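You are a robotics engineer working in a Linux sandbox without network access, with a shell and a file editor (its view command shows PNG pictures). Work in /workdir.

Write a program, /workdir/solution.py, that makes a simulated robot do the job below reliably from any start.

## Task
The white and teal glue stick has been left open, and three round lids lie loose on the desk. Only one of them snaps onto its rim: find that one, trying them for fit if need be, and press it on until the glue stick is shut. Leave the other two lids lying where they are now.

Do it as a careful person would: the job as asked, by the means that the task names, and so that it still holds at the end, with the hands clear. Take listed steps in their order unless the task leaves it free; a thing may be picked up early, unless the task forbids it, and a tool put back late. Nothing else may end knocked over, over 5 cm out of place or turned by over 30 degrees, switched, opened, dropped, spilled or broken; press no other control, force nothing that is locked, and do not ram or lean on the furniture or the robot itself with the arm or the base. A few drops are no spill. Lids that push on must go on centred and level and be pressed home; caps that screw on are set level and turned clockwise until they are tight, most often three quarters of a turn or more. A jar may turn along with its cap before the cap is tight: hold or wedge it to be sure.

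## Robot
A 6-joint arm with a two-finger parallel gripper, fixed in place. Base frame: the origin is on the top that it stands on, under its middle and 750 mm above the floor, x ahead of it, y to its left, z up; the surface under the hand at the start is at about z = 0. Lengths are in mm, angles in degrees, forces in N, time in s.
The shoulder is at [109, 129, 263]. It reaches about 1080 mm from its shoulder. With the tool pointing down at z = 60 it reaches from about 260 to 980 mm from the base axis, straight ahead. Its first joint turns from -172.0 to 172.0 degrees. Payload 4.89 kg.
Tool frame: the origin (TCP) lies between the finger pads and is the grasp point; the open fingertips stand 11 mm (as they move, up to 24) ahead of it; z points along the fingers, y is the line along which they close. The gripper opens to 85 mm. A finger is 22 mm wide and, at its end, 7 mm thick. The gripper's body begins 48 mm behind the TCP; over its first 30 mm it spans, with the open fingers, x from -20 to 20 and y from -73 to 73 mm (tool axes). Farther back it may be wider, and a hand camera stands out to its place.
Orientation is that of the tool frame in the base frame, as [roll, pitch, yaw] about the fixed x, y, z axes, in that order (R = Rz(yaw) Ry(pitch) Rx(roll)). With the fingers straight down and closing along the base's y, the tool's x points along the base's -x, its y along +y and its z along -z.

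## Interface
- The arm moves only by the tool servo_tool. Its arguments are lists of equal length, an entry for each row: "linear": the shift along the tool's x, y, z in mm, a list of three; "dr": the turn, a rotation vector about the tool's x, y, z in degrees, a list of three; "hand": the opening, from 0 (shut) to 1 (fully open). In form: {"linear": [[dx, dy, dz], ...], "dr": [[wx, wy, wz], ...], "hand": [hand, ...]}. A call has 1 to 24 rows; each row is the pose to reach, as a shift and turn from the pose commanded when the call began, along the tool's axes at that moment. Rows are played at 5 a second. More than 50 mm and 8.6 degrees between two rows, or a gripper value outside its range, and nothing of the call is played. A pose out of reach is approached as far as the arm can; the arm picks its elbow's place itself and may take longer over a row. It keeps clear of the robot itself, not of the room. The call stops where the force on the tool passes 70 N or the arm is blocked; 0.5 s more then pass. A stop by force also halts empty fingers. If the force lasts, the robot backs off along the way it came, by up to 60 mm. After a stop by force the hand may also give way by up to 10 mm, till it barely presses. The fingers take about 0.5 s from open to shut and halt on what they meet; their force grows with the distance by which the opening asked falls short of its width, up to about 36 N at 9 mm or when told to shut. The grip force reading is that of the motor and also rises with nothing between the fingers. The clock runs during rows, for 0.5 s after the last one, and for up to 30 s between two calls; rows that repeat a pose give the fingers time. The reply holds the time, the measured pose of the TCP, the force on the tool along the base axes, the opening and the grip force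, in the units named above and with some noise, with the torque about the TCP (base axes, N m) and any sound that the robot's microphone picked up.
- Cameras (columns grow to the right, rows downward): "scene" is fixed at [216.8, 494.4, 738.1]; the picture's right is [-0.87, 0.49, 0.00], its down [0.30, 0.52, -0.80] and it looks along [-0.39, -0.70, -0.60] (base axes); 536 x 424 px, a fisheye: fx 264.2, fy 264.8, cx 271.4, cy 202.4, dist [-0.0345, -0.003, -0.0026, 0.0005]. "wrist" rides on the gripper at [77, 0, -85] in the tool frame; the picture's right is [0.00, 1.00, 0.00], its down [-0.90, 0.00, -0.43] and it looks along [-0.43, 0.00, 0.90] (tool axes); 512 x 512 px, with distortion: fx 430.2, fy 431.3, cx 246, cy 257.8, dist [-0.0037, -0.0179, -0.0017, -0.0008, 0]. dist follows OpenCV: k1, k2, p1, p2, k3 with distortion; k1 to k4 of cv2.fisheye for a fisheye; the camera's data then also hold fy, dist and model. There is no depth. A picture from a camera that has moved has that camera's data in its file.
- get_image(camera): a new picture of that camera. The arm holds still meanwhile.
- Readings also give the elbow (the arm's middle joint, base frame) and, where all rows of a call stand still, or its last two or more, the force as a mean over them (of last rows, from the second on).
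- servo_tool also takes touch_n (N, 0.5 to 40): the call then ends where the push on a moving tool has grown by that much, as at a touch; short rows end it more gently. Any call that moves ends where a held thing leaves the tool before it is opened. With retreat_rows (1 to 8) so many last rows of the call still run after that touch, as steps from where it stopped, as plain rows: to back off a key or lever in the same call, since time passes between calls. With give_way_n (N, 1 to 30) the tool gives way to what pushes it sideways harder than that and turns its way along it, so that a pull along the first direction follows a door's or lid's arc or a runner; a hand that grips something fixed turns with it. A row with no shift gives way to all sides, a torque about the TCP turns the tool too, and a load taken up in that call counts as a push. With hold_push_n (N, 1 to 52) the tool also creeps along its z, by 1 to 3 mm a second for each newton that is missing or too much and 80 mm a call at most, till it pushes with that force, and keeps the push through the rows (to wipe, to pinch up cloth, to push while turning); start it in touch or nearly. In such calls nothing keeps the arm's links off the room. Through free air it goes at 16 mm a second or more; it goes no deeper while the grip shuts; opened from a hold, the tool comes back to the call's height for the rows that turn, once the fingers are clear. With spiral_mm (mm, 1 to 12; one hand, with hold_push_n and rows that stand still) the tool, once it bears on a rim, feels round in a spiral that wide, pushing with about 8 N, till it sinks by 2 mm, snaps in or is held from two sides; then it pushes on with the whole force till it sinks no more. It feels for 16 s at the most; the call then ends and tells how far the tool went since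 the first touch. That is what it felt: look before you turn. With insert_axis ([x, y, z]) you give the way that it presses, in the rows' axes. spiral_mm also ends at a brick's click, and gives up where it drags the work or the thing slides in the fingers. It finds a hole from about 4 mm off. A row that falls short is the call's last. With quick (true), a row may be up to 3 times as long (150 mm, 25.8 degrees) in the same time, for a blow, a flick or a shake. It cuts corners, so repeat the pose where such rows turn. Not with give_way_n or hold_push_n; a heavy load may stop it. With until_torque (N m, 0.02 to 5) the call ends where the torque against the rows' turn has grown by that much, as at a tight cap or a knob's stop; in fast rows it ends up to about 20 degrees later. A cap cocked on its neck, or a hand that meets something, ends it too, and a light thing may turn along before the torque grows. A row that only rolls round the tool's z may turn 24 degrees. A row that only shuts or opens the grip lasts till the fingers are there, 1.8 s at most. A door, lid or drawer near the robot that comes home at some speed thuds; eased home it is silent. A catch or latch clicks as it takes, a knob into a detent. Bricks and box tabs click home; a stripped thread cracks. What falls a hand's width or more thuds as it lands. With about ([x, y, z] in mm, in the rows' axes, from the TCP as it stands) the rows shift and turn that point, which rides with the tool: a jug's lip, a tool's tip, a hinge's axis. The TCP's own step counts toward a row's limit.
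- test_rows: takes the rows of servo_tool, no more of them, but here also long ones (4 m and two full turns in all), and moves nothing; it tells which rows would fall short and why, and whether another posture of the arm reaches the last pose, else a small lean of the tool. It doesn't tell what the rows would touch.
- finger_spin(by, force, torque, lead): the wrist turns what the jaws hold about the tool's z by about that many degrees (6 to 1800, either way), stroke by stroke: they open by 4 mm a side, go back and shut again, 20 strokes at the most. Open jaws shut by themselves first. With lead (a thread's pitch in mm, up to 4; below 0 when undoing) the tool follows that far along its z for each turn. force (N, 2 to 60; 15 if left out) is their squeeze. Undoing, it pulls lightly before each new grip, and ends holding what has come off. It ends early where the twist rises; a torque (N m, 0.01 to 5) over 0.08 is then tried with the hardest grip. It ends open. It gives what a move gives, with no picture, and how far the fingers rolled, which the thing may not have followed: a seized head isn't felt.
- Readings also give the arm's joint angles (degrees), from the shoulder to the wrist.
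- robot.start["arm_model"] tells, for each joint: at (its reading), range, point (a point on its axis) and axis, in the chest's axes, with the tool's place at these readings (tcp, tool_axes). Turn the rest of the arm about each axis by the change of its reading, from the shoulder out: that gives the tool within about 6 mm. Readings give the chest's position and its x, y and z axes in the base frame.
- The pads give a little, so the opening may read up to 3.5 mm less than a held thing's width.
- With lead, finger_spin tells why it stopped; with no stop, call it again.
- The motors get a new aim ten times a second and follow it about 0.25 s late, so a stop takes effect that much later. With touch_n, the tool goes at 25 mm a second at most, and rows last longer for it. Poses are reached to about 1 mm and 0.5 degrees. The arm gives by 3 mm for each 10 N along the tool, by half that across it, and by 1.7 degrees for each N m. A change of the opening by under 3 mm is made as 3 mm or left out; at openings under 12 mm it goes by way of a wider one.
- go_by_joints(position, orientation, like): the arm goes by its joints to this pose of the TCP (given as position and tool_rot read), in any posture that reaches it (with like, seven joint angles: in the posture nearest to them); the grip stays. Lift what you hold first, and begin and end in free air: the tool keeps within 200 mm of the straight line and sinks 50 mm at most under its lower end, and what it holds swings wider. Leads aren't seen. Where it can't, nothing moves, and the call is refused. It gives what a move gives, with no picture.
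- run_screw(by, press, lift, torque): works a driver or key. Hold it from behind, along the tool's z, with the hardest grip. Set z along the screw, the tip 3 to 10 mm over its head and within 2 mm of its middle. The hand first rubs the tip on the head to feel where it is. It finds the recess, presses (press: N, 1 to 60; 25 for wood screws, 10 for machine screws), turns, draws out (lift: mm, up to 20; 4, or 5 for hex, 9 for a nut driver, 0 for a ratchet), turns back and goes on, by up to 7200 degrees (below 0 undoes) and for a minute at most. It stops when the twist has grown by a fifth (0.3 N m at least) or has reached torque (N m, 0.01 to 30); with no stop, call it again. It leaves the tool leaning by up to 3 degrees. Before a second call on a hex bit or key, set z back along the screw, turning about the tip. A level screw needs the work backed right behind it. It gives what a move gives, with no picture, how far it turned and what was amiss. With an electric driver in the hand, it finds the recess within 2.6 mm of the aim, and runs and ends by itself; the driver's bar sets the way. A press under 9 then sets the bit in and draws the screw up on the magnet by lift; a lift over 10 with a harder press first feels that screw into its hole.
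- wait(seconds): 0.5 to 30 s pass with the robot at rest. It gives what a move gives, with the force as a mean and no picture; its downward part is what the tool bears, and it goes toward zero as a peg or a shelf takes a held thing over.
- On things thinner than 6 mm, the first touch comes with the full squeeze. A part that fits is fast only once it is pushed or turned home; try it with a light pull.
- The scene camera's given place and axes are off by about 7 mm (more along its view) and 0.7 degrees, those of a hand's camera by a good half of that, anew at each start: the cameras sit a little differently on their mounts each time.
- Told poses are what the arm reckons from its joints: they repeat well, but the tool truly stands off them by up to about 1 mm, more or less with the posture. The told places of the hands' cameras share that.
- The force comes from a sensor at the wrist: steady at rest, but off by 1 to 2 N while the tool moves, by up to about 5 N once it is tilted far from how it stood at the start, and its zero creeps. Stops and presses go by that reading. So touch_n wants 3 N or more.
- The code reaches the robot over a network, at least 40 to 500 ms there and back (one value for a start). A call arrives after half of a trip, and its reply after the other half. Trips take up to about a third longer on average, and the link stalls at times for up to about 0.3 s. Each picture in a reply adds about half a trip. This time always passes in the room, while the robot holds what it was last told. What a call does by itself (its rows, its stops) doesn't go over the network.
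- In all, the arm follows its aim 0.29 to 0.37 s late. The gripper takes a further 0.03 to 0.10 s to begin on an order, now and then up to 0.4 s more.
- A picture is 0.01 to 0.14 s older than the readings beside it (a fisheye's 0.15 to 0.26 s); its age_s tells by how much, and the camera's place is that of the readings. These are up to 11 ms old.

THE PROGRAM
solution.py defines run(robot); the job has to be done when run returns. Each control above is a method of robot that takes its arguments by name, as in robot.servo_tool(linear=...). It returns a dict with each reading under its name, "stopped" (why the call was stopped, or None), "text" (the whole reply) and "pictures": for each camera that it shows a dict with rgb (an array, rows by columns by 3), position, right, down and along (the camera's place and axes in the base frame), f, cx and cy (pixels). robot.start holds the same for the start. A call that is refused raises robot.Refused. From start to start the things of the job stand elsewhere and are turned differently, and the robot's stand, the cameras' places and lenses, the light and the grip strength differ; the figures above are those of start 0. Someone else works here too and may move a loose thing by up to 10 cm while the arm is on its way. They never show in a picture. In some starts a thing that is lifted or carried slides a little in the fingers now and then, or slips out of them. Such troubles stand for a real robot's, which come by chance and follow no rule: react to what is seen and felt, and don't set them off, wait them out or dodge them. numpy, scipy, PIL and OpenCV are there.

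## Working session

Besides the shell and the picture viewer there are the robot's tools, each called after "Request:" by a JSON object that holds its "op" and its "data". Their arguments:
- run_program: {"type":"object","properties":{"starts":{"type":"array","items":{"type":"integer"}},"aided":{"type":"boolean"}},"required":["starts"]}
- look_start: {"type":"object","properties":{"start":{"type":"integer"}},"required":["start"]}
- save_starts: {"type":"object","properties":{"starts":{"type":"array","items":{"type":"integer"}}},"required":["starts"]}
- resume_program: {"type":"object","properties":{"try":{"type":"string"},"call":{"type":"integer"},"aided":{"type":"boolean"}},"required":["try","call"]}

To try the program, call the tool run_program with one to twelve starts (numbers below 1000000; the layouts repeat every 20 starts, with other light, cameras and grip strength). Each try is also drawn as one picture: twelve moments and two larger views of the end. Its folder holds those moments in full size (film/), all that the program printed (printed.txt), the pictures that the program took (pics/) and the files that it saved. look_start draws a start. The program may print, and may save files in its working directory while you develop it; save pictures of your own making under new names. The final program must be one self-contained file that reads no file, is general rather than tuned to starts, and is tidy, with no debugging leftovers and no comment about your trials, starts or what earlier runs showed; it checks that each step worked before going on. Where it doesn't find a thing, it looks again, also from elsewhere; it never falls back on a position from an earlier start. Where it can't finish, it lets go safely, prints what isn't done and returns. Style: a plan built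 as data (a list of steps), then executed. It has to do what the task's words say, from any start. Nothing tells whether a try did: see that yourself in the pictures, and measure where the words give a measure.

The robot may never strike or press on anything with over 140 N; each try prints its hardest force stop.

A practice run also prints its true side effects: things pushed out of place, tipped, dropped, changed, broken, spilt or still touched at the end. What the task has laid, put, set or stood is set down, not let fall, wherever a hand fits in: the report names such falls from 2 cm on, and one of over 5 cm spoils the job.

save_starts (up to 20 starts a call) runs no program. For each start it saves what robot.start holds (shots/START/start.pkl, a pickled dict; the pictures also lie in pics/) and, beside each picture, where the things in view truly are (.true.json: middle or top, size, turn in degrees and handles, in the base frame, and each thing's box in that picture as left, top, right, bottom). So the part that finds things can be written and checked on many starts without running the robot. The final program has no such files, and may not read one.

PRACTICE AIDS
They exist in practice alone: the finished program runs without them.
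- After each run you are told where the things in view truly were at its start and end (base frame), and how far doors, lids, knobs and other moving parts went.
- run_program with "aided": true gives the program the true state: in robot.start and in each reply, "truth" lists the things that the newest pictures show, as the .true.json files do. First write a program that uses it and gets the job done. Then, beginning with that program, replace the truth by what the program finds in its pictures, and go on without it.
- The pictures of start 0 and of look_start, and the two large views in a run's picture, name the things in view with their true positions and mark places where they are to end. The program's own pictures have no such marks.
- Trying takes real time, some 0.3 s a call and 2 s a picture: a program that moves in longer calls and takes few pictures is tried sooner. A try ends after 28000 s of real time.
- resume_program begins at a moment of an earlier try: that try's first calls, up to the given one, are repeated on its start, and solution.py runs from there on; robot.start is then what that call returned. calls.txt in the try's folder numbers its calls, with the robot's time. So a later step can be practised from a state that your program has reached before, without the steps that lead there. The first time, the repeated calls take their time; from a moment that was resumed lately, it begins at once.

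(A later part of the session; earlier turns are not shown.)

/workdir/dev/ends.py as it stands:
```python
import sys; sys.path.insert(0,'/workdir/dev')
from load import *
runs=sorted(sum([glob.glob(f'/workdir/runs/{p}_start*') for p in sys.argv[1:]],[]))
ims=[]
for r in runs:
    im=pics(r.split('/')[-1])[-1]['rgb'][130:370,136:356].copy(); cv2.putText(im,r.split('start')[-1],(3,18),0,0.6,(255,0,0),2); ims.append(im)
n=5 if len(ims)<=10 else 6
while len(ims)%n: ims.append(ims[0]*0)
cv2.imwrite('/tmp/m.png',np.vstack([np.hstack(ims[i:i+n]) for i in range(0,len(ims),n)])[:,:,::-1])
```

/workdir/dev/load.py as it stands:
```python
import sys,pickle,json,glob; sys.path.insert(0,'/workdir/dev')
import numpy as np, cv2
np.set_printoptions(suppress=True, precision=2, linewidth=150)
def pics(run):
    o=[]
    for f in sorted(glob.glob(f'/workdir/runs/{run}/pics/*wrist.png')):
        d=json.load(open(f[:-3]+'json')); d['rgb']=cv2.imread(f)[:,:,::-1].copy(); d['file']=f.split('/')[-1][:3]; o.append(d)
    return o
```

Request:
{"op": "run_program", "data": {"starts": [200000,201001,202002,203003,204004,205005,206006,207007,208008,209009]}}

```text
start 200000: the program ran to its end; ended at 127 s after 76 calls; force stops 0; side effects: none; picture: runs/031_start200000/film.png
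truly, at the start (base frame, mm): glue stick middle [484.0, 51.0, 41.0], turned 126.0 degrees; lid middle [670.0, 98.0, 8.0], turned 0.0 degrees; glue stick cap middle [570.0, 10.0, 18.0], turned 0.0 degrees; long piece of twine middle [580.0, 328.0, 5.0]; self-adhesive button middle [475.0, 271.0, 4.0], turned 20.0 degrees; ticket booth sticker middle [631.0, 333.0, 6.0], turned 0.0 degrees; heart sticker middle [500.0, 303.0, 2.0], turned 0.0 degrees; scrapbook page middle [520.0, 346.0, 2.0], turned -5.0 degrees; short piece of twine middle [463.0, 291.0, 3.0]; self-adhesive button middle [835.0, 320.0, 3.0], turned 0.0 degrees; lid middle [320.0, 78.0, 8.0], turned 0.0 degrees; star sticker middle [450.0, 453.0, 3.0], turned 0.0 degrees; self-adhesive button middle [885.0, 325.0, 3.0], turned 25.0 degrees
truly, at the end (base frame, mm): glue stick middle [485.0, 51.0, 41.0], turned 126.0 degrees; glue stick cap middle [485.0, 51.0, 80.0], turned 161.0 degrees; lid middle [320.0, 78.0, 8.0], turned 0.0 degrees; lid middle [670.0, 98.0, 8.0], turned 0.0 degrees; self-adhesive button middle [475.0, 271.0, 4.0], turned 20.0 degrees; short piece of twine middle [463.0, 291.0, 3.0]; heart sticker middle [500.0, 303.0, 2.0], turned 0.0 degrees; long piece of twine middle [580.0, 328.0, 5.0]; scrapbook page middle [520.0, 346.0, 2.0], turned -5.0 degrees; ticket booth sticker middle [631.0, 333.0, 6.0], turned 0.0 degrees; film strip paper middle [210.0, 243.0, 0.0], its own corners [[202.0, 216.0, 0.0], [234.0, 227.0, 0.0], [219.0, 270.0, 0.0], [186.0, 260.0, 0.0]], 100% lying open; paper camera middle [188.0, 243.0, 2.0], its own corners [[166.0, 225.0, 2.0], [192.0, 214.0, 2.0], [210.0, 261.0, 2.0], [185.0, 272.0, 3.0]], 100% lying open; paper clock face middle [184.0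, 245.0, 1.0], its own corners [[170.0, 231.0, 1.0], [199.0, 231.0, 1.0], [198.0, 260.0, 2.0], [169.0, 260.0, 2.0]], 100% lying open; paper pennant middle [183.0, 246.0, 2.0], its own corners [[183.0, 233.0, 2.0], [185.0, 233.0, 2.0], [195.0, 263.0, 3.0], [169.0, 254.0, 2.0]], 100% lying open; brown tape roll middle [264.0, 337.0, 3.0], turned 0.0 degrees; black paper offcut middle [164.0, 216.0, 0.0], its own corners [[157.0, 175.0, 0.0], [199.0, 208.0, 0.0], [175.0, 254.0, 0.0], [123.0, 226.0, 0.0]], 100% lying open
Could not slip the cap over the neck: a move ended early (stopped in row 5: the held thing left the tool; the commanded pose is now the measured one).
The glue stick is shut.

start 201001: the program ran to its end; ended at 73 s after 40 calls; force stops 0; side effects: none; picture: runs/031_start201001/film.png
truly, at the start (base frame, mm): glue stick middle [552.0, -469.0, 41.0], turned 135.0 degrees; glue stick cap middle [226.0, -240.0, 18.0], turned 135.0 degrees
truly, at the end (base frame, mm): glue stick middle [553.0, -469.0, 41.0], turned 135.0 degrees; glue stick cap middle [553.0, -469.0, 80.0], turned 146.0 degrees; lid middle [532.0, -546.0, 8.0], turned 135.0 degrees; black paper offcut middle [368.0, -673.0, 0.0], its own corners [[401.0, -649.0, 0.0], [348.0, -643.0, 0.0], [333.0, -692.0, 0.0], [390.0, -709.0, 0.0]], 100% lying open; paper camera middle [332.0, -675.0, 2.0], its own corners [[360.0, -678.0, 2.0], [349.0, -652.0, 2.0], [303.0, -672.0, 2.0], [314.0, -698.0, 3.0]], 100% lying open; starry paper card middle [380.0, -717.0, 1.0], its own corners [[420.0, -727.0, 1.0], [370.0, -670.0, 1.0], [340.0, -708.0, 2.0], [392.0, -762.0, 2.0]], 100% lying open; seat ticket middle [367.0, -709.0, 2.0], its own corners [[391.0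, -716.0, 2.0], [354.0, -687.0, 2.0], [345.0, -700.0, 2.0], [379.0, -733.0, 2.0]], 100% lying open; white tape roll middle [371.0, -716.0, 7.0], turned 135.0 degrees; film strip paper middle [316.0, -660.0, 0.0], its own corners [[341.0, -646.0, 0.0], [310.0, -631.0, 0.0], [291.0, -673.0, 0.0], [321.0, -688.0, 0.0]], 100% lying open; paper ticket middle [370.0, -717.0, 2.0], its own corners [[390.0, -709.0, 2.0], [355.0, -702.0, 2.0], [351.0, -724.0, 3.0], [386.0, -732.0, 2.0]], 100% lying open; lid middle [270.0, -313.0, 8.0], turned 135.0 degrees; sheet of clear wrapping film middle [346.0, -723.0, 1.0], its own corners [[435.0, -743.0, 0.0], [351.0, -631.0, 0.0], [254.0, -701.0, 2.0], [344.0, -815.0, 3.0]], 100% lying open; backing card middle [342.0, -722.0, 2.0], its own corners [[425.0, -739.0, 1.0], [345.0, -639.0, 1.0], [259.0, -703.0, 3.0], [339.0, -807.0, 4.0]], 100% lying open; round paper tag middle [320.0, -712.0, 3.0], its own corners [[347.0, -711.0, 2.0], [318.0, -682.0, 3.0], [292.0, -712.0, 4.0], [321.0, -741.0, 3.0]], 100% lying open; brown tape roll middle [211.0, -688.0, 3.0], turned 135.0 degrees; strip of clear film middle [315.0, -803.0, 3.0], its own corners [[363.0, -840.0, 3.0], [287.0, -749.0, 3.0], [274.0, -758.0, 3.0], [335.0, -866.0, 3.0]], 100% lying open
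The glue stick is shut.

start 202002: the program ran to its end; ended at 65 s after 40 calls; force stops 0; side effects: none; picture: runs/031_start202002/film.png
truly, at the start (base frame, mm): glue stick middle [458.0, 5.0, 41.0], turned 156.0 degrees; self-adhesive button middle [475.0, 271.0, 4.0], turned 20.0 degrees; heart sticker middle [500.0, 303.0, 2.0], turned 0.0 degrees; long piece of twine middle [580.0, 328.0, 5.0]; short piece of twine middle [463.0, 291.0, 3.0]; glue stick cap middle [570.0, 10.0, 18.0], turned 0.0 degrees; scrapbook page middle [520.0, 346.0, 2.0], turned -5.0 degrees; ticket booth sticker middle [631.0, 333.0, 6.0], turned 0.0 degrees; lid middle [670.0, -72.0, 8.0], turned 0.0 degrees; self-adhesive button middle [835.0, 320.0, 3.0], turned 0.0 degrees; brown tape roll middle [264.0, 337.0, 3.0], turned 0.0 degrees
truly, at the end (base frame, mm): glue stick middle [459.0, 5.0, 41.0], turned 156.0 degrees; glue stick cap middle [459.0, 5.0, 80.0], turned 0.0 degrees; lid middle [320.0, -92.0, 8.0], turned 0.0 degrees; lid middle [670.0, -72.0, 8.0], turned 0.0 degrees; film strip paper middle [210.0, 243.0, 0.0], its own corners [[202.0, 216.0, 0.0], [234.0, 227.0, 0.0], [219.0, 270.0, 0.0], [186.0, 260.0, 0.0]], 100% lying open; scrapbook page middle [520.0, 346.0, 2.0], turned -5.0 degrees; paper camera middle [188.0, 243.0, 2.0], its own corners [[166.0, 225.0, 2.0], [192.0, 214.0, 2.0], [210.0, 261.0, 2.0], [185.0, 272.0, 3.0]], 100% lying open; black paper offcut middle [164.0, 216.0, 0.0], its own corners [[157.0, 175.0, 0.0], [199.0, 208.0, 0.0], [175.0, 254.0, 0.0], [123.0, 226.0, 0.0]], 100% lying open; ticket booth sticker middle [631.0, 333.0, 6.0], turned 0.0 degrees; brown tape roll middle [264.0, 337.0,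 3.0], turned 0.0 degrees; round paper tag middle [171.0, 277.0, 3.0], its own corners [[152.0, 257.0, 2.0], [192.0, 257.0, 3.0], [190.0, 297.0, 4.0], [149.0, 297.0, 3.0]], 100% lying open; seat ticket middle [139.0, 242.0, 2.0], its own corners [[117.0, 230.0, 2.0], [164.0, 235.0, 2.0], [161.0, 252.0, 2.0], [114.0, 251.0, 2.0]], 100% lying open; white tape roll middle [132.0, 244.0, 7.0], turned 0.0 degrees; paper ticket middle [131.0, 245.0, 2.0], its own corners [[123.0, 226.0, 2.0], [153.0, 245.0, 2.0], [140.0, 264.0, 3.0], [110.0, 244.0, 2.0]], 100% lying open; starry paper card middle [124.0, 238.0, 1.0], its own corners [[89.0, 217.0, 1.0], [164.0, 212.0, 1.0], [159.0, 260.0, 2.0], [84.0, 262.0, 2.0]], 100% lying open; backing card middle [148.0, 269.0, 2.0], its own corners [[77.0, 222.0, 1.0], [204.0, 208.0, 1.0], [220.0, 314.0, 3.0], [89.0, 331.0, 4.0]], 100% lying open
The glue stick is shut.

start 203003: the program ran to its end; ended at 98 s after 63 calls; force stops 0; side effects: none; picture: runs/031_start203003/film.png
truly, at the start (base frame, mm): glue stick middle [334.0, -62.0, 41.0], turned -20.0 degrees
truly, at the end (base frame, mm): glue stick middle [333.0, -62.0, 41.0], turned -20.0 degrees; glue stick cap middle [333.0, -62.0, 80.0], turned -15.0 degrees; lid middle [169.0, 10.0, 8.0], turned 0.0 degrees; lid middle [519.0, 30.0, 8.0], turned 0.0 degrees; black paper offcut middle [164.0, 216.0, 0.0], its own corners [[157.0, 175.0, 0.0], [199.0, 208.0, 0.0], [175.0, 254.0, 0.0], [123.0, 226.0, 0.0]], 100% lying open; film strip paper middle [210.0, 243.0, 0.0], its own corners [[202.0, 216.0, 0.0], [234.0, 227.0, 0.0], [219.0, 270.0, 0.0], [186.0, 260.0, 0.0]], 100% lying open; paper camera middle [188.0, 243.0, 2.0], its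 own corners [[166.0, 225.0, 2.0], [192.0, 214.0, 2.0], [210.0, 261.0, 2.0], [185.0, 272.0, 3.0]], 100% lying open; white tape roll middle [132.0, 244.0, 7.0], turned 0.0 degrees; starry paper card middle [124.0, 238.0, 1.0], its own corners [[89.0, 217.0, 1.0], [164.0, 212.0, 1.0], [159.0, 260.0, 2.0], [84.0, 262.0, 2.0]], 100% lying open; paper ticket middle [131.0, 245.0, 2.0], its own corners [[123.0, 226.0, 2.0], [153.0, 245.0, 2.0], [140.0, 264.0, 3.0], [110.0, 244.0, 2.0]], 100% lying open; round paper tag middle [171.0, 277.0, 3.0], its own corners [[152.0, 257.0, 2.0], [192.0, 257.0, 3.0], [190.0, 297.0, 4.0], [149.0, 297.0, 3.0]], 100% lying open; backing card middle [148.0, 269.0, 2.0], its own corners [[77.0, 222.0, 1.0], [204.0, 208.0, 1.0], [220.0, 314.0, 3.0], [89.0, 331.0, 4.0]], 100% lying open
Could not take the cap: the lift ended early (stopped in row 5: the held thing left the tool; the commanded pose is now the measured one).
The glue stick is shut.

start 204004: the program ran to its end; ended at 66 s after 36 calls; force stops 0; side effects: none; picture: runs/031_start204004/film.png
truly, at the start (base frame, mm): glue stick middle [544.0, 51.0, 41.0], turned -166.0 degrees; glue stick cap middle [570.0, 10.0, 18.0], turned 0.0 degrees; lid middle [371.0, 10.0, 8.0], turned 0.0 degrees; self-adhesive button middle [475.0, 271.0, 4.0], turned 20.0 degrees; short piece of twine middle [463.0, 291.0, 3.0]; heart sticker middle [500.0, 303.0, 2.0], turned 0.0 degrees; lid middle [721.0, 30.0, 8.0], turned 0.0 degrees; long piece of twine middle [580.0, 328.0, 5.0]; scrapbook page middle [520.0, 346.0, 2.0], turned -5.0 degrees; ticket booth sticker middle [631.0, 333.0, 6.0], turned 0.0 degrees; film strip paper middle [210.0, 243.0, 0.0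], its own corners [[202.0, 216.0, 0.0], [234.0, 227.0, 0.0], [219.0, 270.0, 0.0], [186.0, 260.0, 0.0]], 100% lying open; brown tape roll middle [264.0, 337.0, 3.0], turned 0.0 degrees; paper camera middle [188.0, 243.0, 2.0], its own corners [[166.0, 225.0, 2.0], [192.0, 214.0, 2.0], [210.0, 261.0, 2.0], [185.0, 272.0, 3.0]], 100% lying open
truly, at the end (base frame, mm): glue stick middle [544.0, 51.0, 41.0], turned -166.0 degrees; glue stick cap middle [544.0, 51.0, 80.0], turned 45.0 degrees; lid middle [721.0, 30.0, 8.0], turned 0.0 degrees; lid middle [371.0, 10.0, 8.0], turned 0.0 degrees; scrapbook page middle [520.0, 346.0, 2.0], turned -5.0 degrees; ticket booth sticker middle [631.0, 333.0, 6.0], turned 0.0 degrees; film strip paper middle [210.0, 243.0, 0.0], its own corners [[202.0, 216.0, 0.0], [234.0, 227.0, 0.0], [219.0, 270.0, 0.0], [186.0, 260.0, 0.0]], 100% lying open; brown tape roll middle [264.0, 337.0, 3.0], turned 0.0 degrees; paper camera middle [188.0, 243.0, 2.0], its own corners [[166.0, 225.0, 2.0], [192.0, 214.0, 2.0], [210.0, 261.0, 2.0], [185.0, 272.0, 3.0]], 100% lying open; black paper offcut middle [164.0, 216.0, 0.0], its own corners [[157.0, 175.0, 0.0], [199.0, 208.0, 0.0], [175.0, 254.0, 0.0], [123.0, 226.0, 0.0]], 100% lying open
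The glue stick is shut.

start 205005: the program ran to its end; ended at 60 s after 37 calls; force stops 0; side effects: none; picture: runs/031_start205005/film.png
truly, at the start (base frame, mm): glue stick middle [376.0, 110.0, 41.0], turned -97.0 degrees; glue stick cap middle [520.0, 10.0, 18.0], turned 0.0 degrees; lid middle [620.0, 60.0, 8.0], turned 0.0 degrees
truly, at the end (base frame, mm): glue stick middle [376.0, 110.0, 41.0], turned -97.0 degrees; glue stick cap middle [376.0, 110.0, 80.0], turned 18.0 degrees; lid middle [270.0, 40.0, 8.0], turned 0.0 degrees; self-adhesive button middle [425.0, 271.0, 4.0], turned 20.0 degrees; short piece of twine middle [413.0, 291.0, 3.0]; heart sticker middle [450.0, 303.0, 2.0], turned 0.0 degrees; lid middle [620.0, 60.0, 8.0], turned 0.0 degrees; long piece of twine middle [530.0, 328.0, 5.0]; scrapbook page middle [470.0, 346.0, 2.0], turned -5.0 degrees; brown tape roll middle [214.0, 337.0, 3.0], turned 0.0 degrees; ticket booth sticker middle [581.0, 333.0, 6.0], turned 0.0 degrees; star sticker middle [400.0, 453.0, 3.0], turned 0.0 degrees
The glue stick is shut.

start 206006: the program ran to its end; ended at 75 s after 40 calls; force stops 0; side effects: none; picture: runs/031_start206006/film.png
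truly, at the start (base frame, mm): glue stick middle [586.0, 63.0, 41.0], turned 2.0 degrees; glue stick cap middle [570.0, 10.0, 18.0], turned 0.0 degrees; lid middle [514.0, 10.0, 8.0], turned 0.0 degrees; scrapbook page middle [520.0, 346.0, 2.0], turned -5.0 degrees
truly, at the end (base frame, mm): glue stick middle [587.0, 63.0, 41.0], turned 2.0 degrees; glue stick cap middle [587.0, 63.0, 80.0], turned -19.0 degrees; lid middle [514.0, 10.0, 8.0], turned 0.0 degrees; scrapbook page middle [520.0, 346.0, 2.0], turned -5.0 degrees; lid middle [864.0, 30.0, 8.0], turned 0.0 degrees
The glue stick is shut.

start 207007: the program ran to its end; ended at 78 s after 49 calls; force stops 0; side effects: none; picture: runs/031_start207007/film.png
truly, at the start (base frame, mm): glue stick middle [475.0, 99.0, 41.0], turned 33.0 degrees; glue stick cap middle [570.0, 10.0, 18.0], turned 0.0 degrees; self-adhesive button middle [475.0, 271.0, 4.0], turned 20.0 degrees; lid middle [320.0, -94.0, 8.0], turned 0.0 degrees; short piece of twine middle [463.0, 291.0, 3.0]; heart sticker middle [500.0, 303.0, 2.0], turned 0.0 degrees; lid middle [670.0, -74.0, 8.0], turned 0.0 degrees; long piece of twine middle [580.0, 328.0, 5.0]; scrapbook page middle [520.0, 346.0, 2.0], turned -5.0 degrees; ticket booth sticker middle [631.0, 333.0, 6.0], turned 0.0 degrees
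truly, at the end (base frame, mm): glue stick middle [476.0, 98.0, 41.0], turned 33.0 degrees; glue stick cap middle [476.0, 98.0, 80.0], turned 12.0 degrees; self-adhesive button middle [475.0, 271.0, 4.0], turned 20.0 degrees; short piece of twine middle [463.0, 291.0, 3.0]; heart sticker middle [500.0, 303.0, 2.0], turned 0.0 degrees; long piece of twine middle [580.0, 328.0, 5.0]; lid middle [670.0, -74.0, 8.0], turned 0.0 degrees; scrapbook page middle [520.0, 346.0, 2.0], turned -5.0 degrees; ticket booth sticker middle [631.0, 333.0, 6.0], turned 0.0 degrees; star sticker middle [450.0, 453.0, 3.0], turned 0.0 degrees
The glue stick is shut.

start 208008: the program ran to its end; ended at 57 s after 36 calls; force stops 0; side effects: none; picture: runs/031_start208008/film.png
truly, at the start (base frame, mm): glue stick middle [567.0, -70.0, 41.0], turned 43.0 degrees; glue stick cap middle [570.0, 10.0, 18.0], turned 0.0 degrees; lid middle [320.0, -26.0, 8.0], turned 0.0 degrees; lid middle [670.0, -6.0, 8.0], turned 0.0 degrees
truly, at the end (base frame, mm): glue stick middle [567.0, -71.0, 41.0], turned 43.0 degrees; glue stick cap middle [567.0, -71.0, 80.0], turned 31.0 degrees; lid middle [670.0, -6.0, 8.0], turned 0.0 degrees; lid middle [320.0, -26.0, 8.0], turned 0.0 degrees; scrapbook page middle [520.0, 346.0, 2.0], turned -5.0 degrees
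The glue stick is shut.

start 209009: the program ran to its end; ended at 63 s after 36 calls; force stops 0; side effects: none; picture: runs/031_start209009/film.png
truly, at the start (base frame, mm): glue stick middle [355.0, -53.0, 41.0], turned 45.0 degrees; glue stick cap middle [520.0, 10.0, 18.0], turned 0.0 degrees; lid middle [270.0, -52.0, 8.0], turned 0.0 degrees; lid middle [620.0, -32.0, 8.0], turned 0.0 degrees
truly, at the end (base frame, mm): glue stick middle [354.0, -53.0, 41.0], turned 45.0 degrees; glue stick cap middle [354.0, -53.0, 80.0], turned -11.0 degrees; lid middle [270.0, -52.0, 8.0], turned 0.0 degrees; lid middle [620.0, -32.0, 8.0], turned 0.0 degrees
The glue stick is shut.
```

Request:
{"op": "run_program", "data": {"starts": [210010,211011,212012,213013,214014,215015,216016,217017,218018,219019]}}

```text
start 210010: the program ran to its end; ended at 63 s after 36 calls; force stops 0; side effects: none; picture: runs/032_start210010/film.png
truly, at the start (base frame, mm): glue stick middle [474.0, 51.0, 41.0], turned -45.0 degrees; star sticker middle [450.0, 453.0, 3.0], turned 0.0 degrees; short piece of twine middle [463.0, 291.0, 3.0]; heart sticker middle [500.0, 303.0, 2.0], turned 0.0 degrees; self-adhesive button middle [475.0, 271.0, 4.0], turned 20.0 degrees; scrapbook page middle [520.0, 346.0, 2.0], turned -5.0 degrees; long piece of twine middle [580.0, 328.0, 5.0]; checked paper scrap middle [470.0, 562.0, 0.0], its own corners [[425.0, 551.0, 0.0], [509.0, 538.0, 0.0], [515.0, 573.0, 0.0], [431.0, 586.0, 0.0]], 100% lying open; brown tape roll middle [264.0, 337.0, 3.0], turned 0.0 degrees; ticket booth sticker middle [631.0, 333.0, 6.0], turned 0.0 degrees; thin tape roll middle [243.0, 417.0, 3.0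], turned 0.0 degrees; dotted paper scrap middle [375.0, 600.0, 0.0], its own corners [[331.0, 568.0, 0.0], [428.0, 593.0, 0.0], [419.0, 632.0, 0.0], [322.0, 607.0, 0.0]], 100% lying open; scalloped paper offcut middle [241.0, 480.0, 3.0], its own corners [[197.0, 428.0, 9.0], [295.0, 507.0, 3.0], [286.0, 520.0, 0.0], [191.0, 466.0, 2.0]], 100% lying open; small plain button middle [476.0, 641.0, 10.0], turned 90.0 degrees; small plain button middle [456.0, 649.0, 10.0], turned 60.0 degrees; fairground print paper scrap middle [600.0, 578.0, 0.0], its own corners [[543.0, 548.0, 0.0], [662.0, 563.0, 0.0], [657.0, 608.0, 0.0], [538.0, 593.0, 0.0]], 100% lying open
truly, at the end (base frame, mm): glue stick middle [473.0, 50.0, 41.0], turned -45.0 degrees; glue stick cap middle [473.0, 50.0, 80.0], turned 6.0 degrees; lid middle [397.0, 10.0, 8.0], turned 0.0 degrees; lid middle [747.0, 30.0, 8.0], turned 0.0 degrees; scrapbook page middle [520.0, 346.0, 2.0], turned -5.0 degrees; ticket booth sticker middle [631.0, 333.0, 6.0], turned 0.0 degrees; film strip paper middle [210.0, 243.0, 0.0], its own corners [[202.0, 216.0, 0.0], [234.0, 227.0, 0.0], [219.0, 270.0, 0.0], [186.0, 260.0, 0.0]], 100% lying open; paper camera middle [188.0, 243.0, 2.0], its own corners [[166.0, 225.0, 2.0], [192.0, 214.0, 2.0], [210.0, 261.0, 2.0], [185.0, 272.0, 3.0]], 100% lying open; black paper offcut middle [164.0, 216.0, 0.0], its own corners [[157.0, 175.0, 0.0], [199.0, 208.0, 0.0], [175.0, 254.0, 0.0], [123.0, 226.0, 0.0]], 100% lying open; brown tape roll middle [264.0, 337.0, 3.0], turned 0.0 degrees; round paper tag middle [171.0, 277.0, 3.0], its own corners [[152.0, 257.0, 2.0], [192.0, 257.0, 3.0], [190.0, 297.0, 4.0], [149.0, 297.0, 3.0]], 100% lying open; white tape roll middle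 [132.0, 244.0, 7.0], turned 0.0 degrees; backing card middle [148.0, 269.0, 2.0], its own corners [[77.0, 222.0, 1.0], [204.0, 208.0, 1.0], [220.0, 314.0, 3.0], [89.0, 331.0, 4.0]], 100% lying open; paper ticket middle [131.0, 245.0, 2.0], its own corners [[123.0, 226.0, 2.0], [153.0, 245.0, 2.0], [140.0, 264.0, 3.0], [110.0, 244.0, 2.0]], 100% lying open; sheet of clear wrapping film middle [144.0, 267.0, 1.0], its own corners [[67.0, 218.0, 0.0], [206.0, 198.0, 0.0], [225.0, 316.0, 2.0], [80.0, 334.0, 3.0]], 100% lying open; starry paper card middle [124.0, 238.0, 1.0], its own corners [[89.0, 217.0, 1.0], [164.0, 212.0, 1.0], [159.0, 260.0, 2.0], [84.0, 262.0, 2.0]], 100% lying open
The glue stick is shut.

start 211011: the program ran to its end; ended at 57 s after 36 calls; force stops 0; side effects: none; picture: runs/032_start211011/film.png
truly, at the start (base frame, mm): glue stick middle [393.0, -79.0, 41.0], turned 9.0 degrees; glue stick cap middle [570.0, 10.0, 18.0], turned 0.0 degrees; lid middle [670.0, 85.0, 8.0], turned 0.0 degrees; lid middle [320.0, 65.0, 8.0], turned 0.0 degrees
truly, at the end (base frame, mm): glue stick middle [392.0, -79.0, 41.0], turned 9.0 degrees; glue stick cap middle [392.0, -79.0, 80.0], turned -14.0 degrees; lid middle [320.0, 65.0, 8.0], turned 0.0 degrees; lid middle [670.0, 85.0, 8.0], turned 0.0 degrees; film strip paper middle [210.0, 243.0, 0.0], its own corners [[202.0, 216.0, 0.0], [234.0, 227.0, 0.0], [219.0, 270.0, 0.0], [186.0, 260.0, 0.0]], 100% lying open; black paper offcut middle [164.0, 216.0, 0.0], its own corners [[157.0, 175.0, 0.0], [199.0, 208.0, 0.0], [175.0, 254.0, 0.0], [123.0, 226.0, 0.0]], 100% lying open; paper camera middle [188.0, 243.0, 2.0], its own corners [[166.0, 225.0, 2.0],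 [192.0, 214.0, 2.0], [210.0, 261.0, 2.0], [185.0, 272.0, 3.0]], 100% lying open; white tape roll middle [132.0, 244.0, 7.0], turned 0.0 degrees; starry paper card middle [124.0, 238.0, 1.0], its own corners [[89.0, 217.0, 1.0], [164.0, 212.0, 1.0], [159.0, 260.0, 2.0], [84.0, 262.0, 2.0]], 100% lying open; paper ticket middle [131.0, 245.0, 2.0], its own corners [[123.0, 226.0, 2.0], [153.0, 245.0, 2.0], [140.0, 264.0, 3.0], [110.0, 244.0, 2.0]], 100% lying open
The glue stick is shut.

start 212012: the program ran to its end; ended at 67 s after 35 calls; force stops 0; side effects: none; picture: runs/032_start212012/film.png
truly, at the start (base frame, mm): glue stick middle [371.0, 111.0, 41.0], turned -168.0 degrees; glue stick cap middle [570.0, 10.0, 18.0], turned 0.0 degrees; lid middle [511.0, 30.0, 8.0], turned 0.0 degrees; self-adhesive button middle [475.0, 271.0, 4.0], turned 20.0 degrees; short piece of twine middle [463.0, 291.0, 3.0]; heart sticker middle [500.0, 303.0, 2.0], turned 0.0 degrees; long piece of twine middle [580.0, 328.0, 5.0]; scrapbook page middle [520.0, 346.0, 2.0], turned -5.0 degrees; ticket booth sticker middle [631.0, 333.0, 6.0], turned 0.0 degrees
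truly, at the end (base frame, mm): glue stick middle [371.0, 111.0, 41.0], turned -168.0 degrees; glue stick cap middle [371.0, 111.0, 80.0], turned 19.0 degrees; lid middle [511.0, 30.0, 8.0], turned 0.0 degrees; self-adhesive button middle [475.0, 271.0, 4.0], turned 20.0 degrees; short piece of twine middle [463.0, 291.0, 3.0]; film strip paper middle [210.0, 243.0, 0.0], its own corners [[202.0, 216.0, 0.0], [234.0, 227.0, 0.0], [219.0, 270.0, 0.0], [186.0, 260.0, 0.0]], 100% lying open; paper camera middle [188.0, 243.0, 2.0], its own corners [[166.0, 225.0, 2.0], [192.0, 214.0, 2.0], [210.0, 261.0, 2.0], [185.0, 272.0, 3.0]], 100% lying open; lid middle [161.0, 10.0, 8.0], turned 0.0 degrees; black paper offcut middle [164.0, 216.0, 0.0], its own corners [[157.0, 175.0, 0.0], [199.0, 208.0, 0.0], [175.0, 254.0, 0.0], [123.0, 226.0, 0.0]], 100% lying open; brown tape roll middle [264.0, 337.0, 3.0], turned 0.0 degrees; round paper tag middle [171.0, 277.0, 3.0], its own corners [[152.0, 257.0, 2.0], [192.0, 257.0, 3.0], [190.0, 297.0, 4.0], [149.0, 297.0, 3.0]], 100% lying open; white tape roll middle [132.0, 244.0, 7.0], turned 0.0 degrees; backing card middle [148.0, 269.0, 2.0], its own corners [[77.0, 222.0, 1.0], [204.0, 208.0, 1.0], [220.0, 314.0, 3.0], [89.0, 331.0, 4.0]], 100% lying open; paper ticket middle [131.0, 245.0, 2.0], its own corners [[123.0, 226.0, 2.0], [153.0, 245.0, 2.0], [140.0, 264.0, 3.0], [110.0, 244.0, 2.0]], 100% lying open; starry paper card middle [124.0, 238.0, 1.0], its own corners [[89.0, 217.0, 1.0], [164.0, 212.0, 1.0], [159.0, 260.0, 2.0], [84.0, 262.0, 2.0]], 100% lying open; scrapbook page middle [520.0, 346.0, 2.0], turned -5.0 degrees
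The glue stick is shut.

start 213013: the program ran to its end; ended at 58 s after 38 calls; force stops 0; side effects: none; picture: runs/032_start213013/film.png
truly, at the start (base frame, mm): glue stick middle [393.0, -19.0, 41.0], turned 174.0 degrees; glue stick cap middle [570.0, 10.0, 18.0], turned 0.0 degrees; self-adhesive button middle [475.0, 271.0, 4.0], turned 20.0 degrees; lid middle [670.0, 79.0, 8.0], turned 0.0 degrees; short piece of twine middle [463.0, 291.0, 3.0]; lid middle [320.0, 59.0, 8.0], turned 0.0 degrees; heart sticker middle [500.0, 303.0, 2.0], turned 0.0 degrees; long piece of twine middle [580.0, 328.0, 5.0]; scrapbook page middle [520.0, 346.0, 2.0], turned -5.0 degrees; ticket booth sticker middle [631.0, 333.0, 6.0], turned 0.0 degrees
truly, at the end (base frame, mm): glue stick middle [393.0, -19.0, 41.0], turned 174.0 degrees; glue stick cap middle [393.0, -19.0, 80.0], turned -4.0 degrees; lid middle [320.0, 59.0, 8.0], turned 0.0 degrees; lid middle [670.0, 79.0, 8.0], turned 0.0 degrees; white tape roll middle [132.0, 244.0, 7.0], turned 0.0 degrees; round paper tag middle [171.0, 277.0, 3.0], its own corners [[152.0, 257.0, 2.0], [192.0, 257.0, 3.0], [190.0, 297.0, 4.0], [149.0, 297.0, 3.0]], 100% lying open; backing card middle [148.0, 269.0, 2.0], its own corners [[77.0, 222.0, 1.0], [204.0, 208.0, 1.0], [220.0, 314.0, 3.0], [89.0, 331.0, 4.0]], 100% lying open; brown tape roll middle [264.0, 337.0, 3.0], turned 0.0 degrees; scrapbook page middle [520.0, 346.0, 2.0], turned -5.0 degrees
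The glue stick is shut.

start 214014: the program ran to its end; ended at 131 s after 79 calls; force stops 0; side effects: none; picture: runs/032_start214014/film.png
truly, at the start (base frame, mm): glue stick middle [367.0, -9.0, 41.0], turned 176.0 degrees; lid middle [320.0, 112.0, 8.0], turned 0.0 degrees; glue stick cap middle [570.0, 10.0, 18.0], turned 0.0 degrees; self-adhesive button middle [475.0, 271.0, 4.0], turned 20.0 degrees; short piece of twine middle [463.0, 291.0, 3.0]; lid middle [670.0, 132.0, 8.0], turned 0.0 degrees; heart sticker middle [500.0, 303.0, 2.0], turned 0.0 degrees; film strip paper middle [210.0, 243.0, 0.0], its own corners [[202.0, 216.0, 0.0], [234.0, 227.0, 0.0], [219.0, 270.0, 0.0], [186.0, 260.0, 0.0]], 100% lying open; long piece of twine middle [580.0, 328.0, 5.0]; scrapbook page middle [520.0, 346.0, 2.0], turned -5.0 degrees; paper camera middle [188.0, 243.0, 2.0], its own corners [[166.0, 225.0, 2.0], [192.0, 214.0, 2.0], [210.0, 261.0, 2.0], [185.0, 272.0, 3.0]], 100% lying open
truly, at the end (base frame, mm): glue stick middle [367.0, -9.0, 41.0], turned 177.0 degrees; glue stick cap middle [367.0, -9.0, 80.0], turned -83.0 degrees; lid middle [320.0, 112.0, 8.0], turned 0.0 degrees; film strip paper middle [210.0, 243.0, 0.0], its own corners [[202.0, 216.0, 0.0], [234.0, 227.0, 0.0], [219.0, 270.0, 0.0], [186.0, 260.0, 0.0]], 100% lying open; self-adhesive button middle [475.0, 271.0, 4.0], turned 20.0 degrees; black paper offcut middle [164.0, 216.0, 0.0], its own corners [[157.0, 175.0, 0.0], [199.0, 208.0, 0.0], [175.0, 254.0, 0.0], [123.0, 226.0, 0.0]], 100% lying open; paper camera middle [188.0, 243.0, 2.0], its own corners [[166.0, 225.0, 2.0], [192.0, 214.0, 2.0], [210.0, 261.0, 2.0], [185.0, 272.0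, 3.0]], 100% lying open; short piece of twine middle [463.0, 291.0, 3.0]; lid middle [670.0, 132.0, 8.0], turned 0.0 degrees; seat ticket middle [139.0, 242.0, 2.0], its own corners [[117.0, 230.0, 2.0], [164.0, 235.0, 2.0], [161.0, 252.0, 2.0], [114.0, 251.0, 2.0]], 100% lying open; heart sticker middle [500.0, 303.0, 2.0], turned 0.0 degrees; white tape roll middle [132.0, 244.0, 7.0], turned 0.0 degrees; paper ticket middle [131.0, 245.0, 2.0], its own corners [[123.0, 226.0, 2.0], [153.0, 245.0, 2.0], [140.0, 264.0, 3.0], [110.0, 244.0, 2.0]], 100% lying open; starry paper card middle [124.0, 238.0, 1.0], its own corners [[89.0, 217.0, 1.0], [164.0, 212.0, 1.0], [159.0, 260.0, 2.0], [84.0, 262.0, 2.0]], 100% lying open; round paper tag middle [171.0, 277.0, 3.0], its own corners [[152.0, 257.0, 2.0], [192.0, 257.0, 3.0], [190.0, 297.0, 4.0], [149.0, 297.0, 3.0]], 100% lying open; backing card middle [148.0, 269.0, 2.0], its own corners [[77.0, 222.0, 1.0], [204.0, 208.0, 1.0], [220.0, 314.0, 3.0], [89.0, 331.0, 4.0]], 100% lying open
Could not take the cap: a move ended early (stopped in row 10: the held thing left the tool; the commanded pose is now the measured one).
The glue stick is shut.

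start 215015: the program ran to its end; ended at 73 s after 42 calls; force stops 0; side effects: none; picture: runs/032_start215015/film.png
truly, at the start (base frame, mm): glue stick middle [396.0, 60.0, 41.0], turned -112.0 degrees; glue stick cap middle [570.0, 10.0, 18.0], turned 0.0 degrees
truly, at the end (base frame, mm): glue stick middle [395.0, 60.0, 41.0], turned -112.0 degrees; glue stick cap middle [395.0, 60.0, 80.0], turned 10.0 degrees; lid middle [320.0, 79.0, 8.0], turned 0.0 degrees; self-adhesive button middle [475.0, 271.0, 4.0], turned 20.0 degrees; lid middle [670.0, 99.0, 8.0], turned 0.0 degrees; brown tape roll middle [264.0, 337.0, 3.0], turned 0.0 degrees; round paper tag middle [171.0, 277.0, 3.0], its own corners [[152.0, 257.0, 2.0], [192.0, 257.0, 3.0], [190.0, 297.0, 4.0], [149.0, 297.0, 3.0]], 100% lying open; white tape roll middle [132.0, 244.0, 7.0], turned 0.0 degrees; backing card middle [148.0, 269.0, 2.0], its own corners [[77.0, 222.0, 1.0], [204.0, 208.0, 1.0], [220.0, 314.0, 3.0], [89.0, 331.0, 4.0]], 100% lying open; scrapbook page middle [520.0, 346.0, 2.0], turned -5.0 degrees; ticket booth sticker middle [631.0, 333.0, 6.0], turned 0.0 degrees; dotted paper offcut middle [183.0, 381.0, 3.0], its own corners [[167.0, 355.0, 3.0], [212.0, 371.0, 3.0], [199.0, 407.0, 3.0], [154.0, 390.0, 3.0]], 100% lying open; thin tape roll middle [243.0, 417.0, 3.0], turned 0.0 degrees
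The glue stick is shut.

start 216016: the program ran to its end; ended at 77 s after 39 calls; force stops 0; side effects: none; picture: runs/032_start216016/film.png
truly, at the start (base frame, mm): glue stick middle [746.0, 19.0, 41.0], turned -45.0 degrees
truly, at the end (base frame, mm): glue stick middle [746.0, 19.0, 41.0], turned -45.0 degrees; glue stick cap middle [746.0, 19.0, 80.0], turned 1.0 degrees; lid middle [855.0, 30.0, 8.0], turned 0.0 degrees
The glue stick is shut.

start 217017: the program ran to its end; ended at 133 s after 73 calls; force stops 0; side effects: none; picture: runs/032_start217017/film.png
truly, at the start (base frame, mm): glue stick middle [346.0, 83.0, 41.0], turned 48.0 degrees; lid middle [320.0, -35.0, 8.0], turned 0.0 degrees; glue stick cap middle [570.0, 10.0, 18.0], turned 0.0 degrees; lid middle [670.0, -15.0, 8.0], turned 0.0 degrees
truly, at the end (base frame, mm): glue stick middle [346.0, 84.0, 41.0], turned 48.0 degrees; glue stick cap middle [346.0, 84.0, 80.0], turned 156.0 degrees; lid middle [320.0, -35.0, 8.0], turned 0.0 degrees; film strip paper middle [210.0, 243.0, 0.0], its own corners [[202.0, 216.0, 0.0], [234.0, 227.0, 0.0], [219.0, 270.0, 0.0], [186.0, 260.0, 0.0]], 100% lying open; paper camera middle [188.0, 243.0, 2.0], its own corners [[166.0, 225.0, 2.0], [192.0, 214.0, 2.0], [210.0, 261.0, 2.0], [185.0, 272.0, 3.0]], 100% lying open; self-adhesive button middle [475.0, 271.0, 4.0], turned 20.0 degrees; black paper offcut middle [164.0, 216.0, 0.0], its own corners [[157.0, 175.0, 0.0], [199.0, 208.0, 0.0], [175.0, 254.0, 0.0], [123.0, 226.0, 0.0]], 100% lying open; short piece of twine middle [463.0, 291.0, 3.0]; round paper tag middle [171.0, 277.0, 3.0], its own corners [[152.0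, 257.0, 2.0], [192.0, 257.0, 3.0], [190.0, 297.0, 4.0], [149.0, 297.0, 3.0]], 100% lying open; seat ticket middle [139.0, 242.0, 2.0], its own corners [[117.0, 230.0, 2.0], [164.0, 235.0, 2.0], [161.0, 252.0, 2.0], [114.0, 251.0, 2.0]], 100% lying open; white tape roll middle [132.0, 244.0, 7.0], turned 0.0 degrees; brown tape roll middle [264.0, 337.0, 3.0], turned 0.0 degrees; paper ticket middle [131.0, 245.0, 2.0], its own corners [[123.0, 226.0, 2.0], [153.0, 245.0, 2.0], [140.0, 264.0, 3.0], [110.0, 244.0, 2.0]], 100% lying open; starry paper card middle [124.0, 238.0, 1.0], its own corners [[89.0, 217.0, 1.0], [164.0, 212.0, 1.0], [159.0, 260.0, 2.0], [84.0, 262.0, 2.0]], 100% lying open; heart sticker middle [500.0, 303.0, 2.0], turned 0.0 degrees; backing card middle [148.0, 269.0, 2.0], its own corners [[77.0, 222.0, 1.0], [204.0, 208.0, 1.0], [220.0, 314.0, 3.0], [89.0, 331.0, 4.0]], 100% lying open
Could not slip the cap over the neck: a move ended early (stopped in row 4: the held thing left the tool; the commanded pose is now the measured one).
The glue stick is shut.

start 218018: the program ran to its end; ended at 68 s after 40 calls; force stops 0; side effects: none; picture: runs/032_start218018/film.png
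truly, at the start (base frame, mm): glue stick middle [433.0, 4.0, 41.0], turned -34.0 degrees; glue stick cap middle [570.0, 10.0, 18.0], turned 0.0 degrees; lid middle [670.0, -54.0, 8.0], turned 0.0 degrees; self-adhesive button middle [475.0, 271.0, 4.0], turned 20.0 degrees; ticket booth sticker middle [631.0, 333.0, 6.0], turned 0.0 degrees; long piece of twine middle [580.0, 328.0, 5.0]
truly, at the end (base frame, mm): glue stick middle [432.0, 4.0, 41.0], turned -34.0 degrees; glue stick cap middle [432.0, 4.0, 80.0], turned 0.0 degrees; lid middle [320.0, -74.0, 8.0], turned 0.0 degrees; lid middle [670.0, -54.0, 8.0], turned 0.0 degrees; self-adhesive button middle [475.0, 271.0, 4.0], turned 20.0 degrees; film strip paper middle [210.0, 243.0, 0.0], its own corners [[202.0, 216.0, 0.0], [234.0, 227.0, 0.0], [219.0, 270.0, 0.0], [186.0, 260.0, 0.0]], 100% lying open; paper camera middle [188.0, 243.0, 2.0], its own corners [[166.0, 225.0, 2.0], [192.0, 214.0, 2.0], [210.0, 261.0, 2.0], [185.0, 272.0, 3.0]], 100% lying open; black paper offcut middle [164.0, 216.0, 0.0], its own corners [[157.0, 175.0, 0.0], [199.0, 208.0, 0.0], [175.0, 254.0, 0.0], [123.0, 226.0, 0.0]], 100% lying open; scrapbook page middle [520.0, 346.0, 2.0], turned -5.0 degrees; brown tape roll middle [264.0, 337.0, 3.0], turned 0.0 degrees; round paper tag middle [171.0, 277.0, 3.0], its own corners [[152.0, 257.0, 2.0], [192.0, 257.0, 3.0], [190.0, 297.0, 4.0], [149.0, 297.0, 3.0]], 100% lying open; seat ticket middle [139.0, 242.0, 2.0], its own corners [[117.0, 230.0, 2.0], [164.0, 235.0, 2.0], [161.0, 252.0, 2.0], [114.0, 251.0, 2.0]], 100% lying open; ticket booth sticker middle [631.0, 333.0, 6.0], turned 0.0 degrees; white tape roll middle [132.0, 244.0, 7.0], turned 0.0 degrees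; paper ticket middle [131.0, 245.0, 2.0], its own corners [[123.0, 226.0, 2.0], [153.0, 245.0, 2.0], [140.0, 264.0, 3.0], [110.0, 244.0, 2.0]], 100% lying open; starry paper card middle [124.0, 238.0, 1.0], its own corners [[89.0, 217.0, 1.0], [164.0, 212.0, 1.0], [159.0, 260.0, 2.0], [84.0, 262.0, 2.0]], 100% lying open
The glue stick is shut.

start 219019: the program ran to its end; ended at 75 s after 42 calls; force stops 0; side effects: none; picture: runs/032_start219019/film.png
truly, at the start (base frame, mm): glue stick middle [458.0, -429.0, 41.0], turned 82.0 degrees; glue stick cap middle [226.0, -240.0, 18.0], turned 135.0 degrees; lid middle [267.0, -309.0, 8.0], turned 135.0 degrees
truly, at the end (base frame, mm): glue stick middle [459.0, -428.0, 41.0], turned 82.0 degrees; glue stick cap middle [459.0, -428.0, 80.0], turned 143.0 degrees; lid middle [528.0, -542.0, 8.0], turned 135.0 degrees; lid middle [267.0, -309.0, 8.0], turned 135.0 degrees; black paper offcut middle [368.0, -673.0, 0.0], its own corners [[401.0, -649.0, 0.0], [348.0, -643.0, 0.0], [333.0, -692.0, 0.0], [390.0, -709.0, 0.0]], 100% lying open; self-adhesive button middle [109.0, -492.0, 4.0], turned 155.0 degrees; short piece of twine middle [103.0, -515.0, 3.0]; heart sticker middle [69.0, -497.0, 2.0], turned 135.0 degrees
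The glue stick is shut.
```

```bash
cd /workdir && python3 dev/ends.py 031 032; ls runs/032_start214014; cut -c1-220 runs/032_start214014/calls.txt | sed -n 1,50p
```

```text
calls.txt
film
film.png
pics
printed.txt
solution.py
1 1.6 s servo_tool
2 1.7 s get_image
3 4.5 s servo_tool
4 4.7 s get_image
5 8.0 s servo_tool
6 8.1 s get_image
7 10.5 s servo_tool
8 10.6 s get_image
9 13.2 s servo_tool
10 13.3 s get_image
11 15.9 s servo_tool
12 16.0 s get_image
13 18.8 s servo_tool
14 18.9 s get_image
15 23.0 s servo_tool
16 23.1 s get_image
17 27.2 s servo_tool
18 27.3 s get_image
19 28.0 s test_rows
20 29.6 s servo_tool
21 31.9 s servo_tool
22 37.5 s servo_tool
23 37.6 s get_image
24 39.1 s servo_tool
25 41.3 s servo_tool
26 41.4 s get_image
27 42.9 s servo_tool
28 43.1 s get_image
29 43.4 s test_rows
30 46.0 s servo_tool
31 47.5 s servo_tool
32 48.9 s servo_tool
33 51.6 s servo_tool
34 51.8 s get_image
35 54.2 s servo_tool
36 54.4 s get_image
37 58.5 s servo_tool
38 58.6 s get_image
39 59.3 s test_rows
40 60.7 s servo_tool
41 65.2 s servo_tool
42 70.8 s servo_tool
43 72.0 s servo_tool
44 72.1 s get_image
45 73.6 s servo_tool
46 74.9 s servo_tool
47 78.3 s servo_tool
48 80.5 s servo_tool
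49 82.3 s servo_tool
50 83.7 s servo_tool
```

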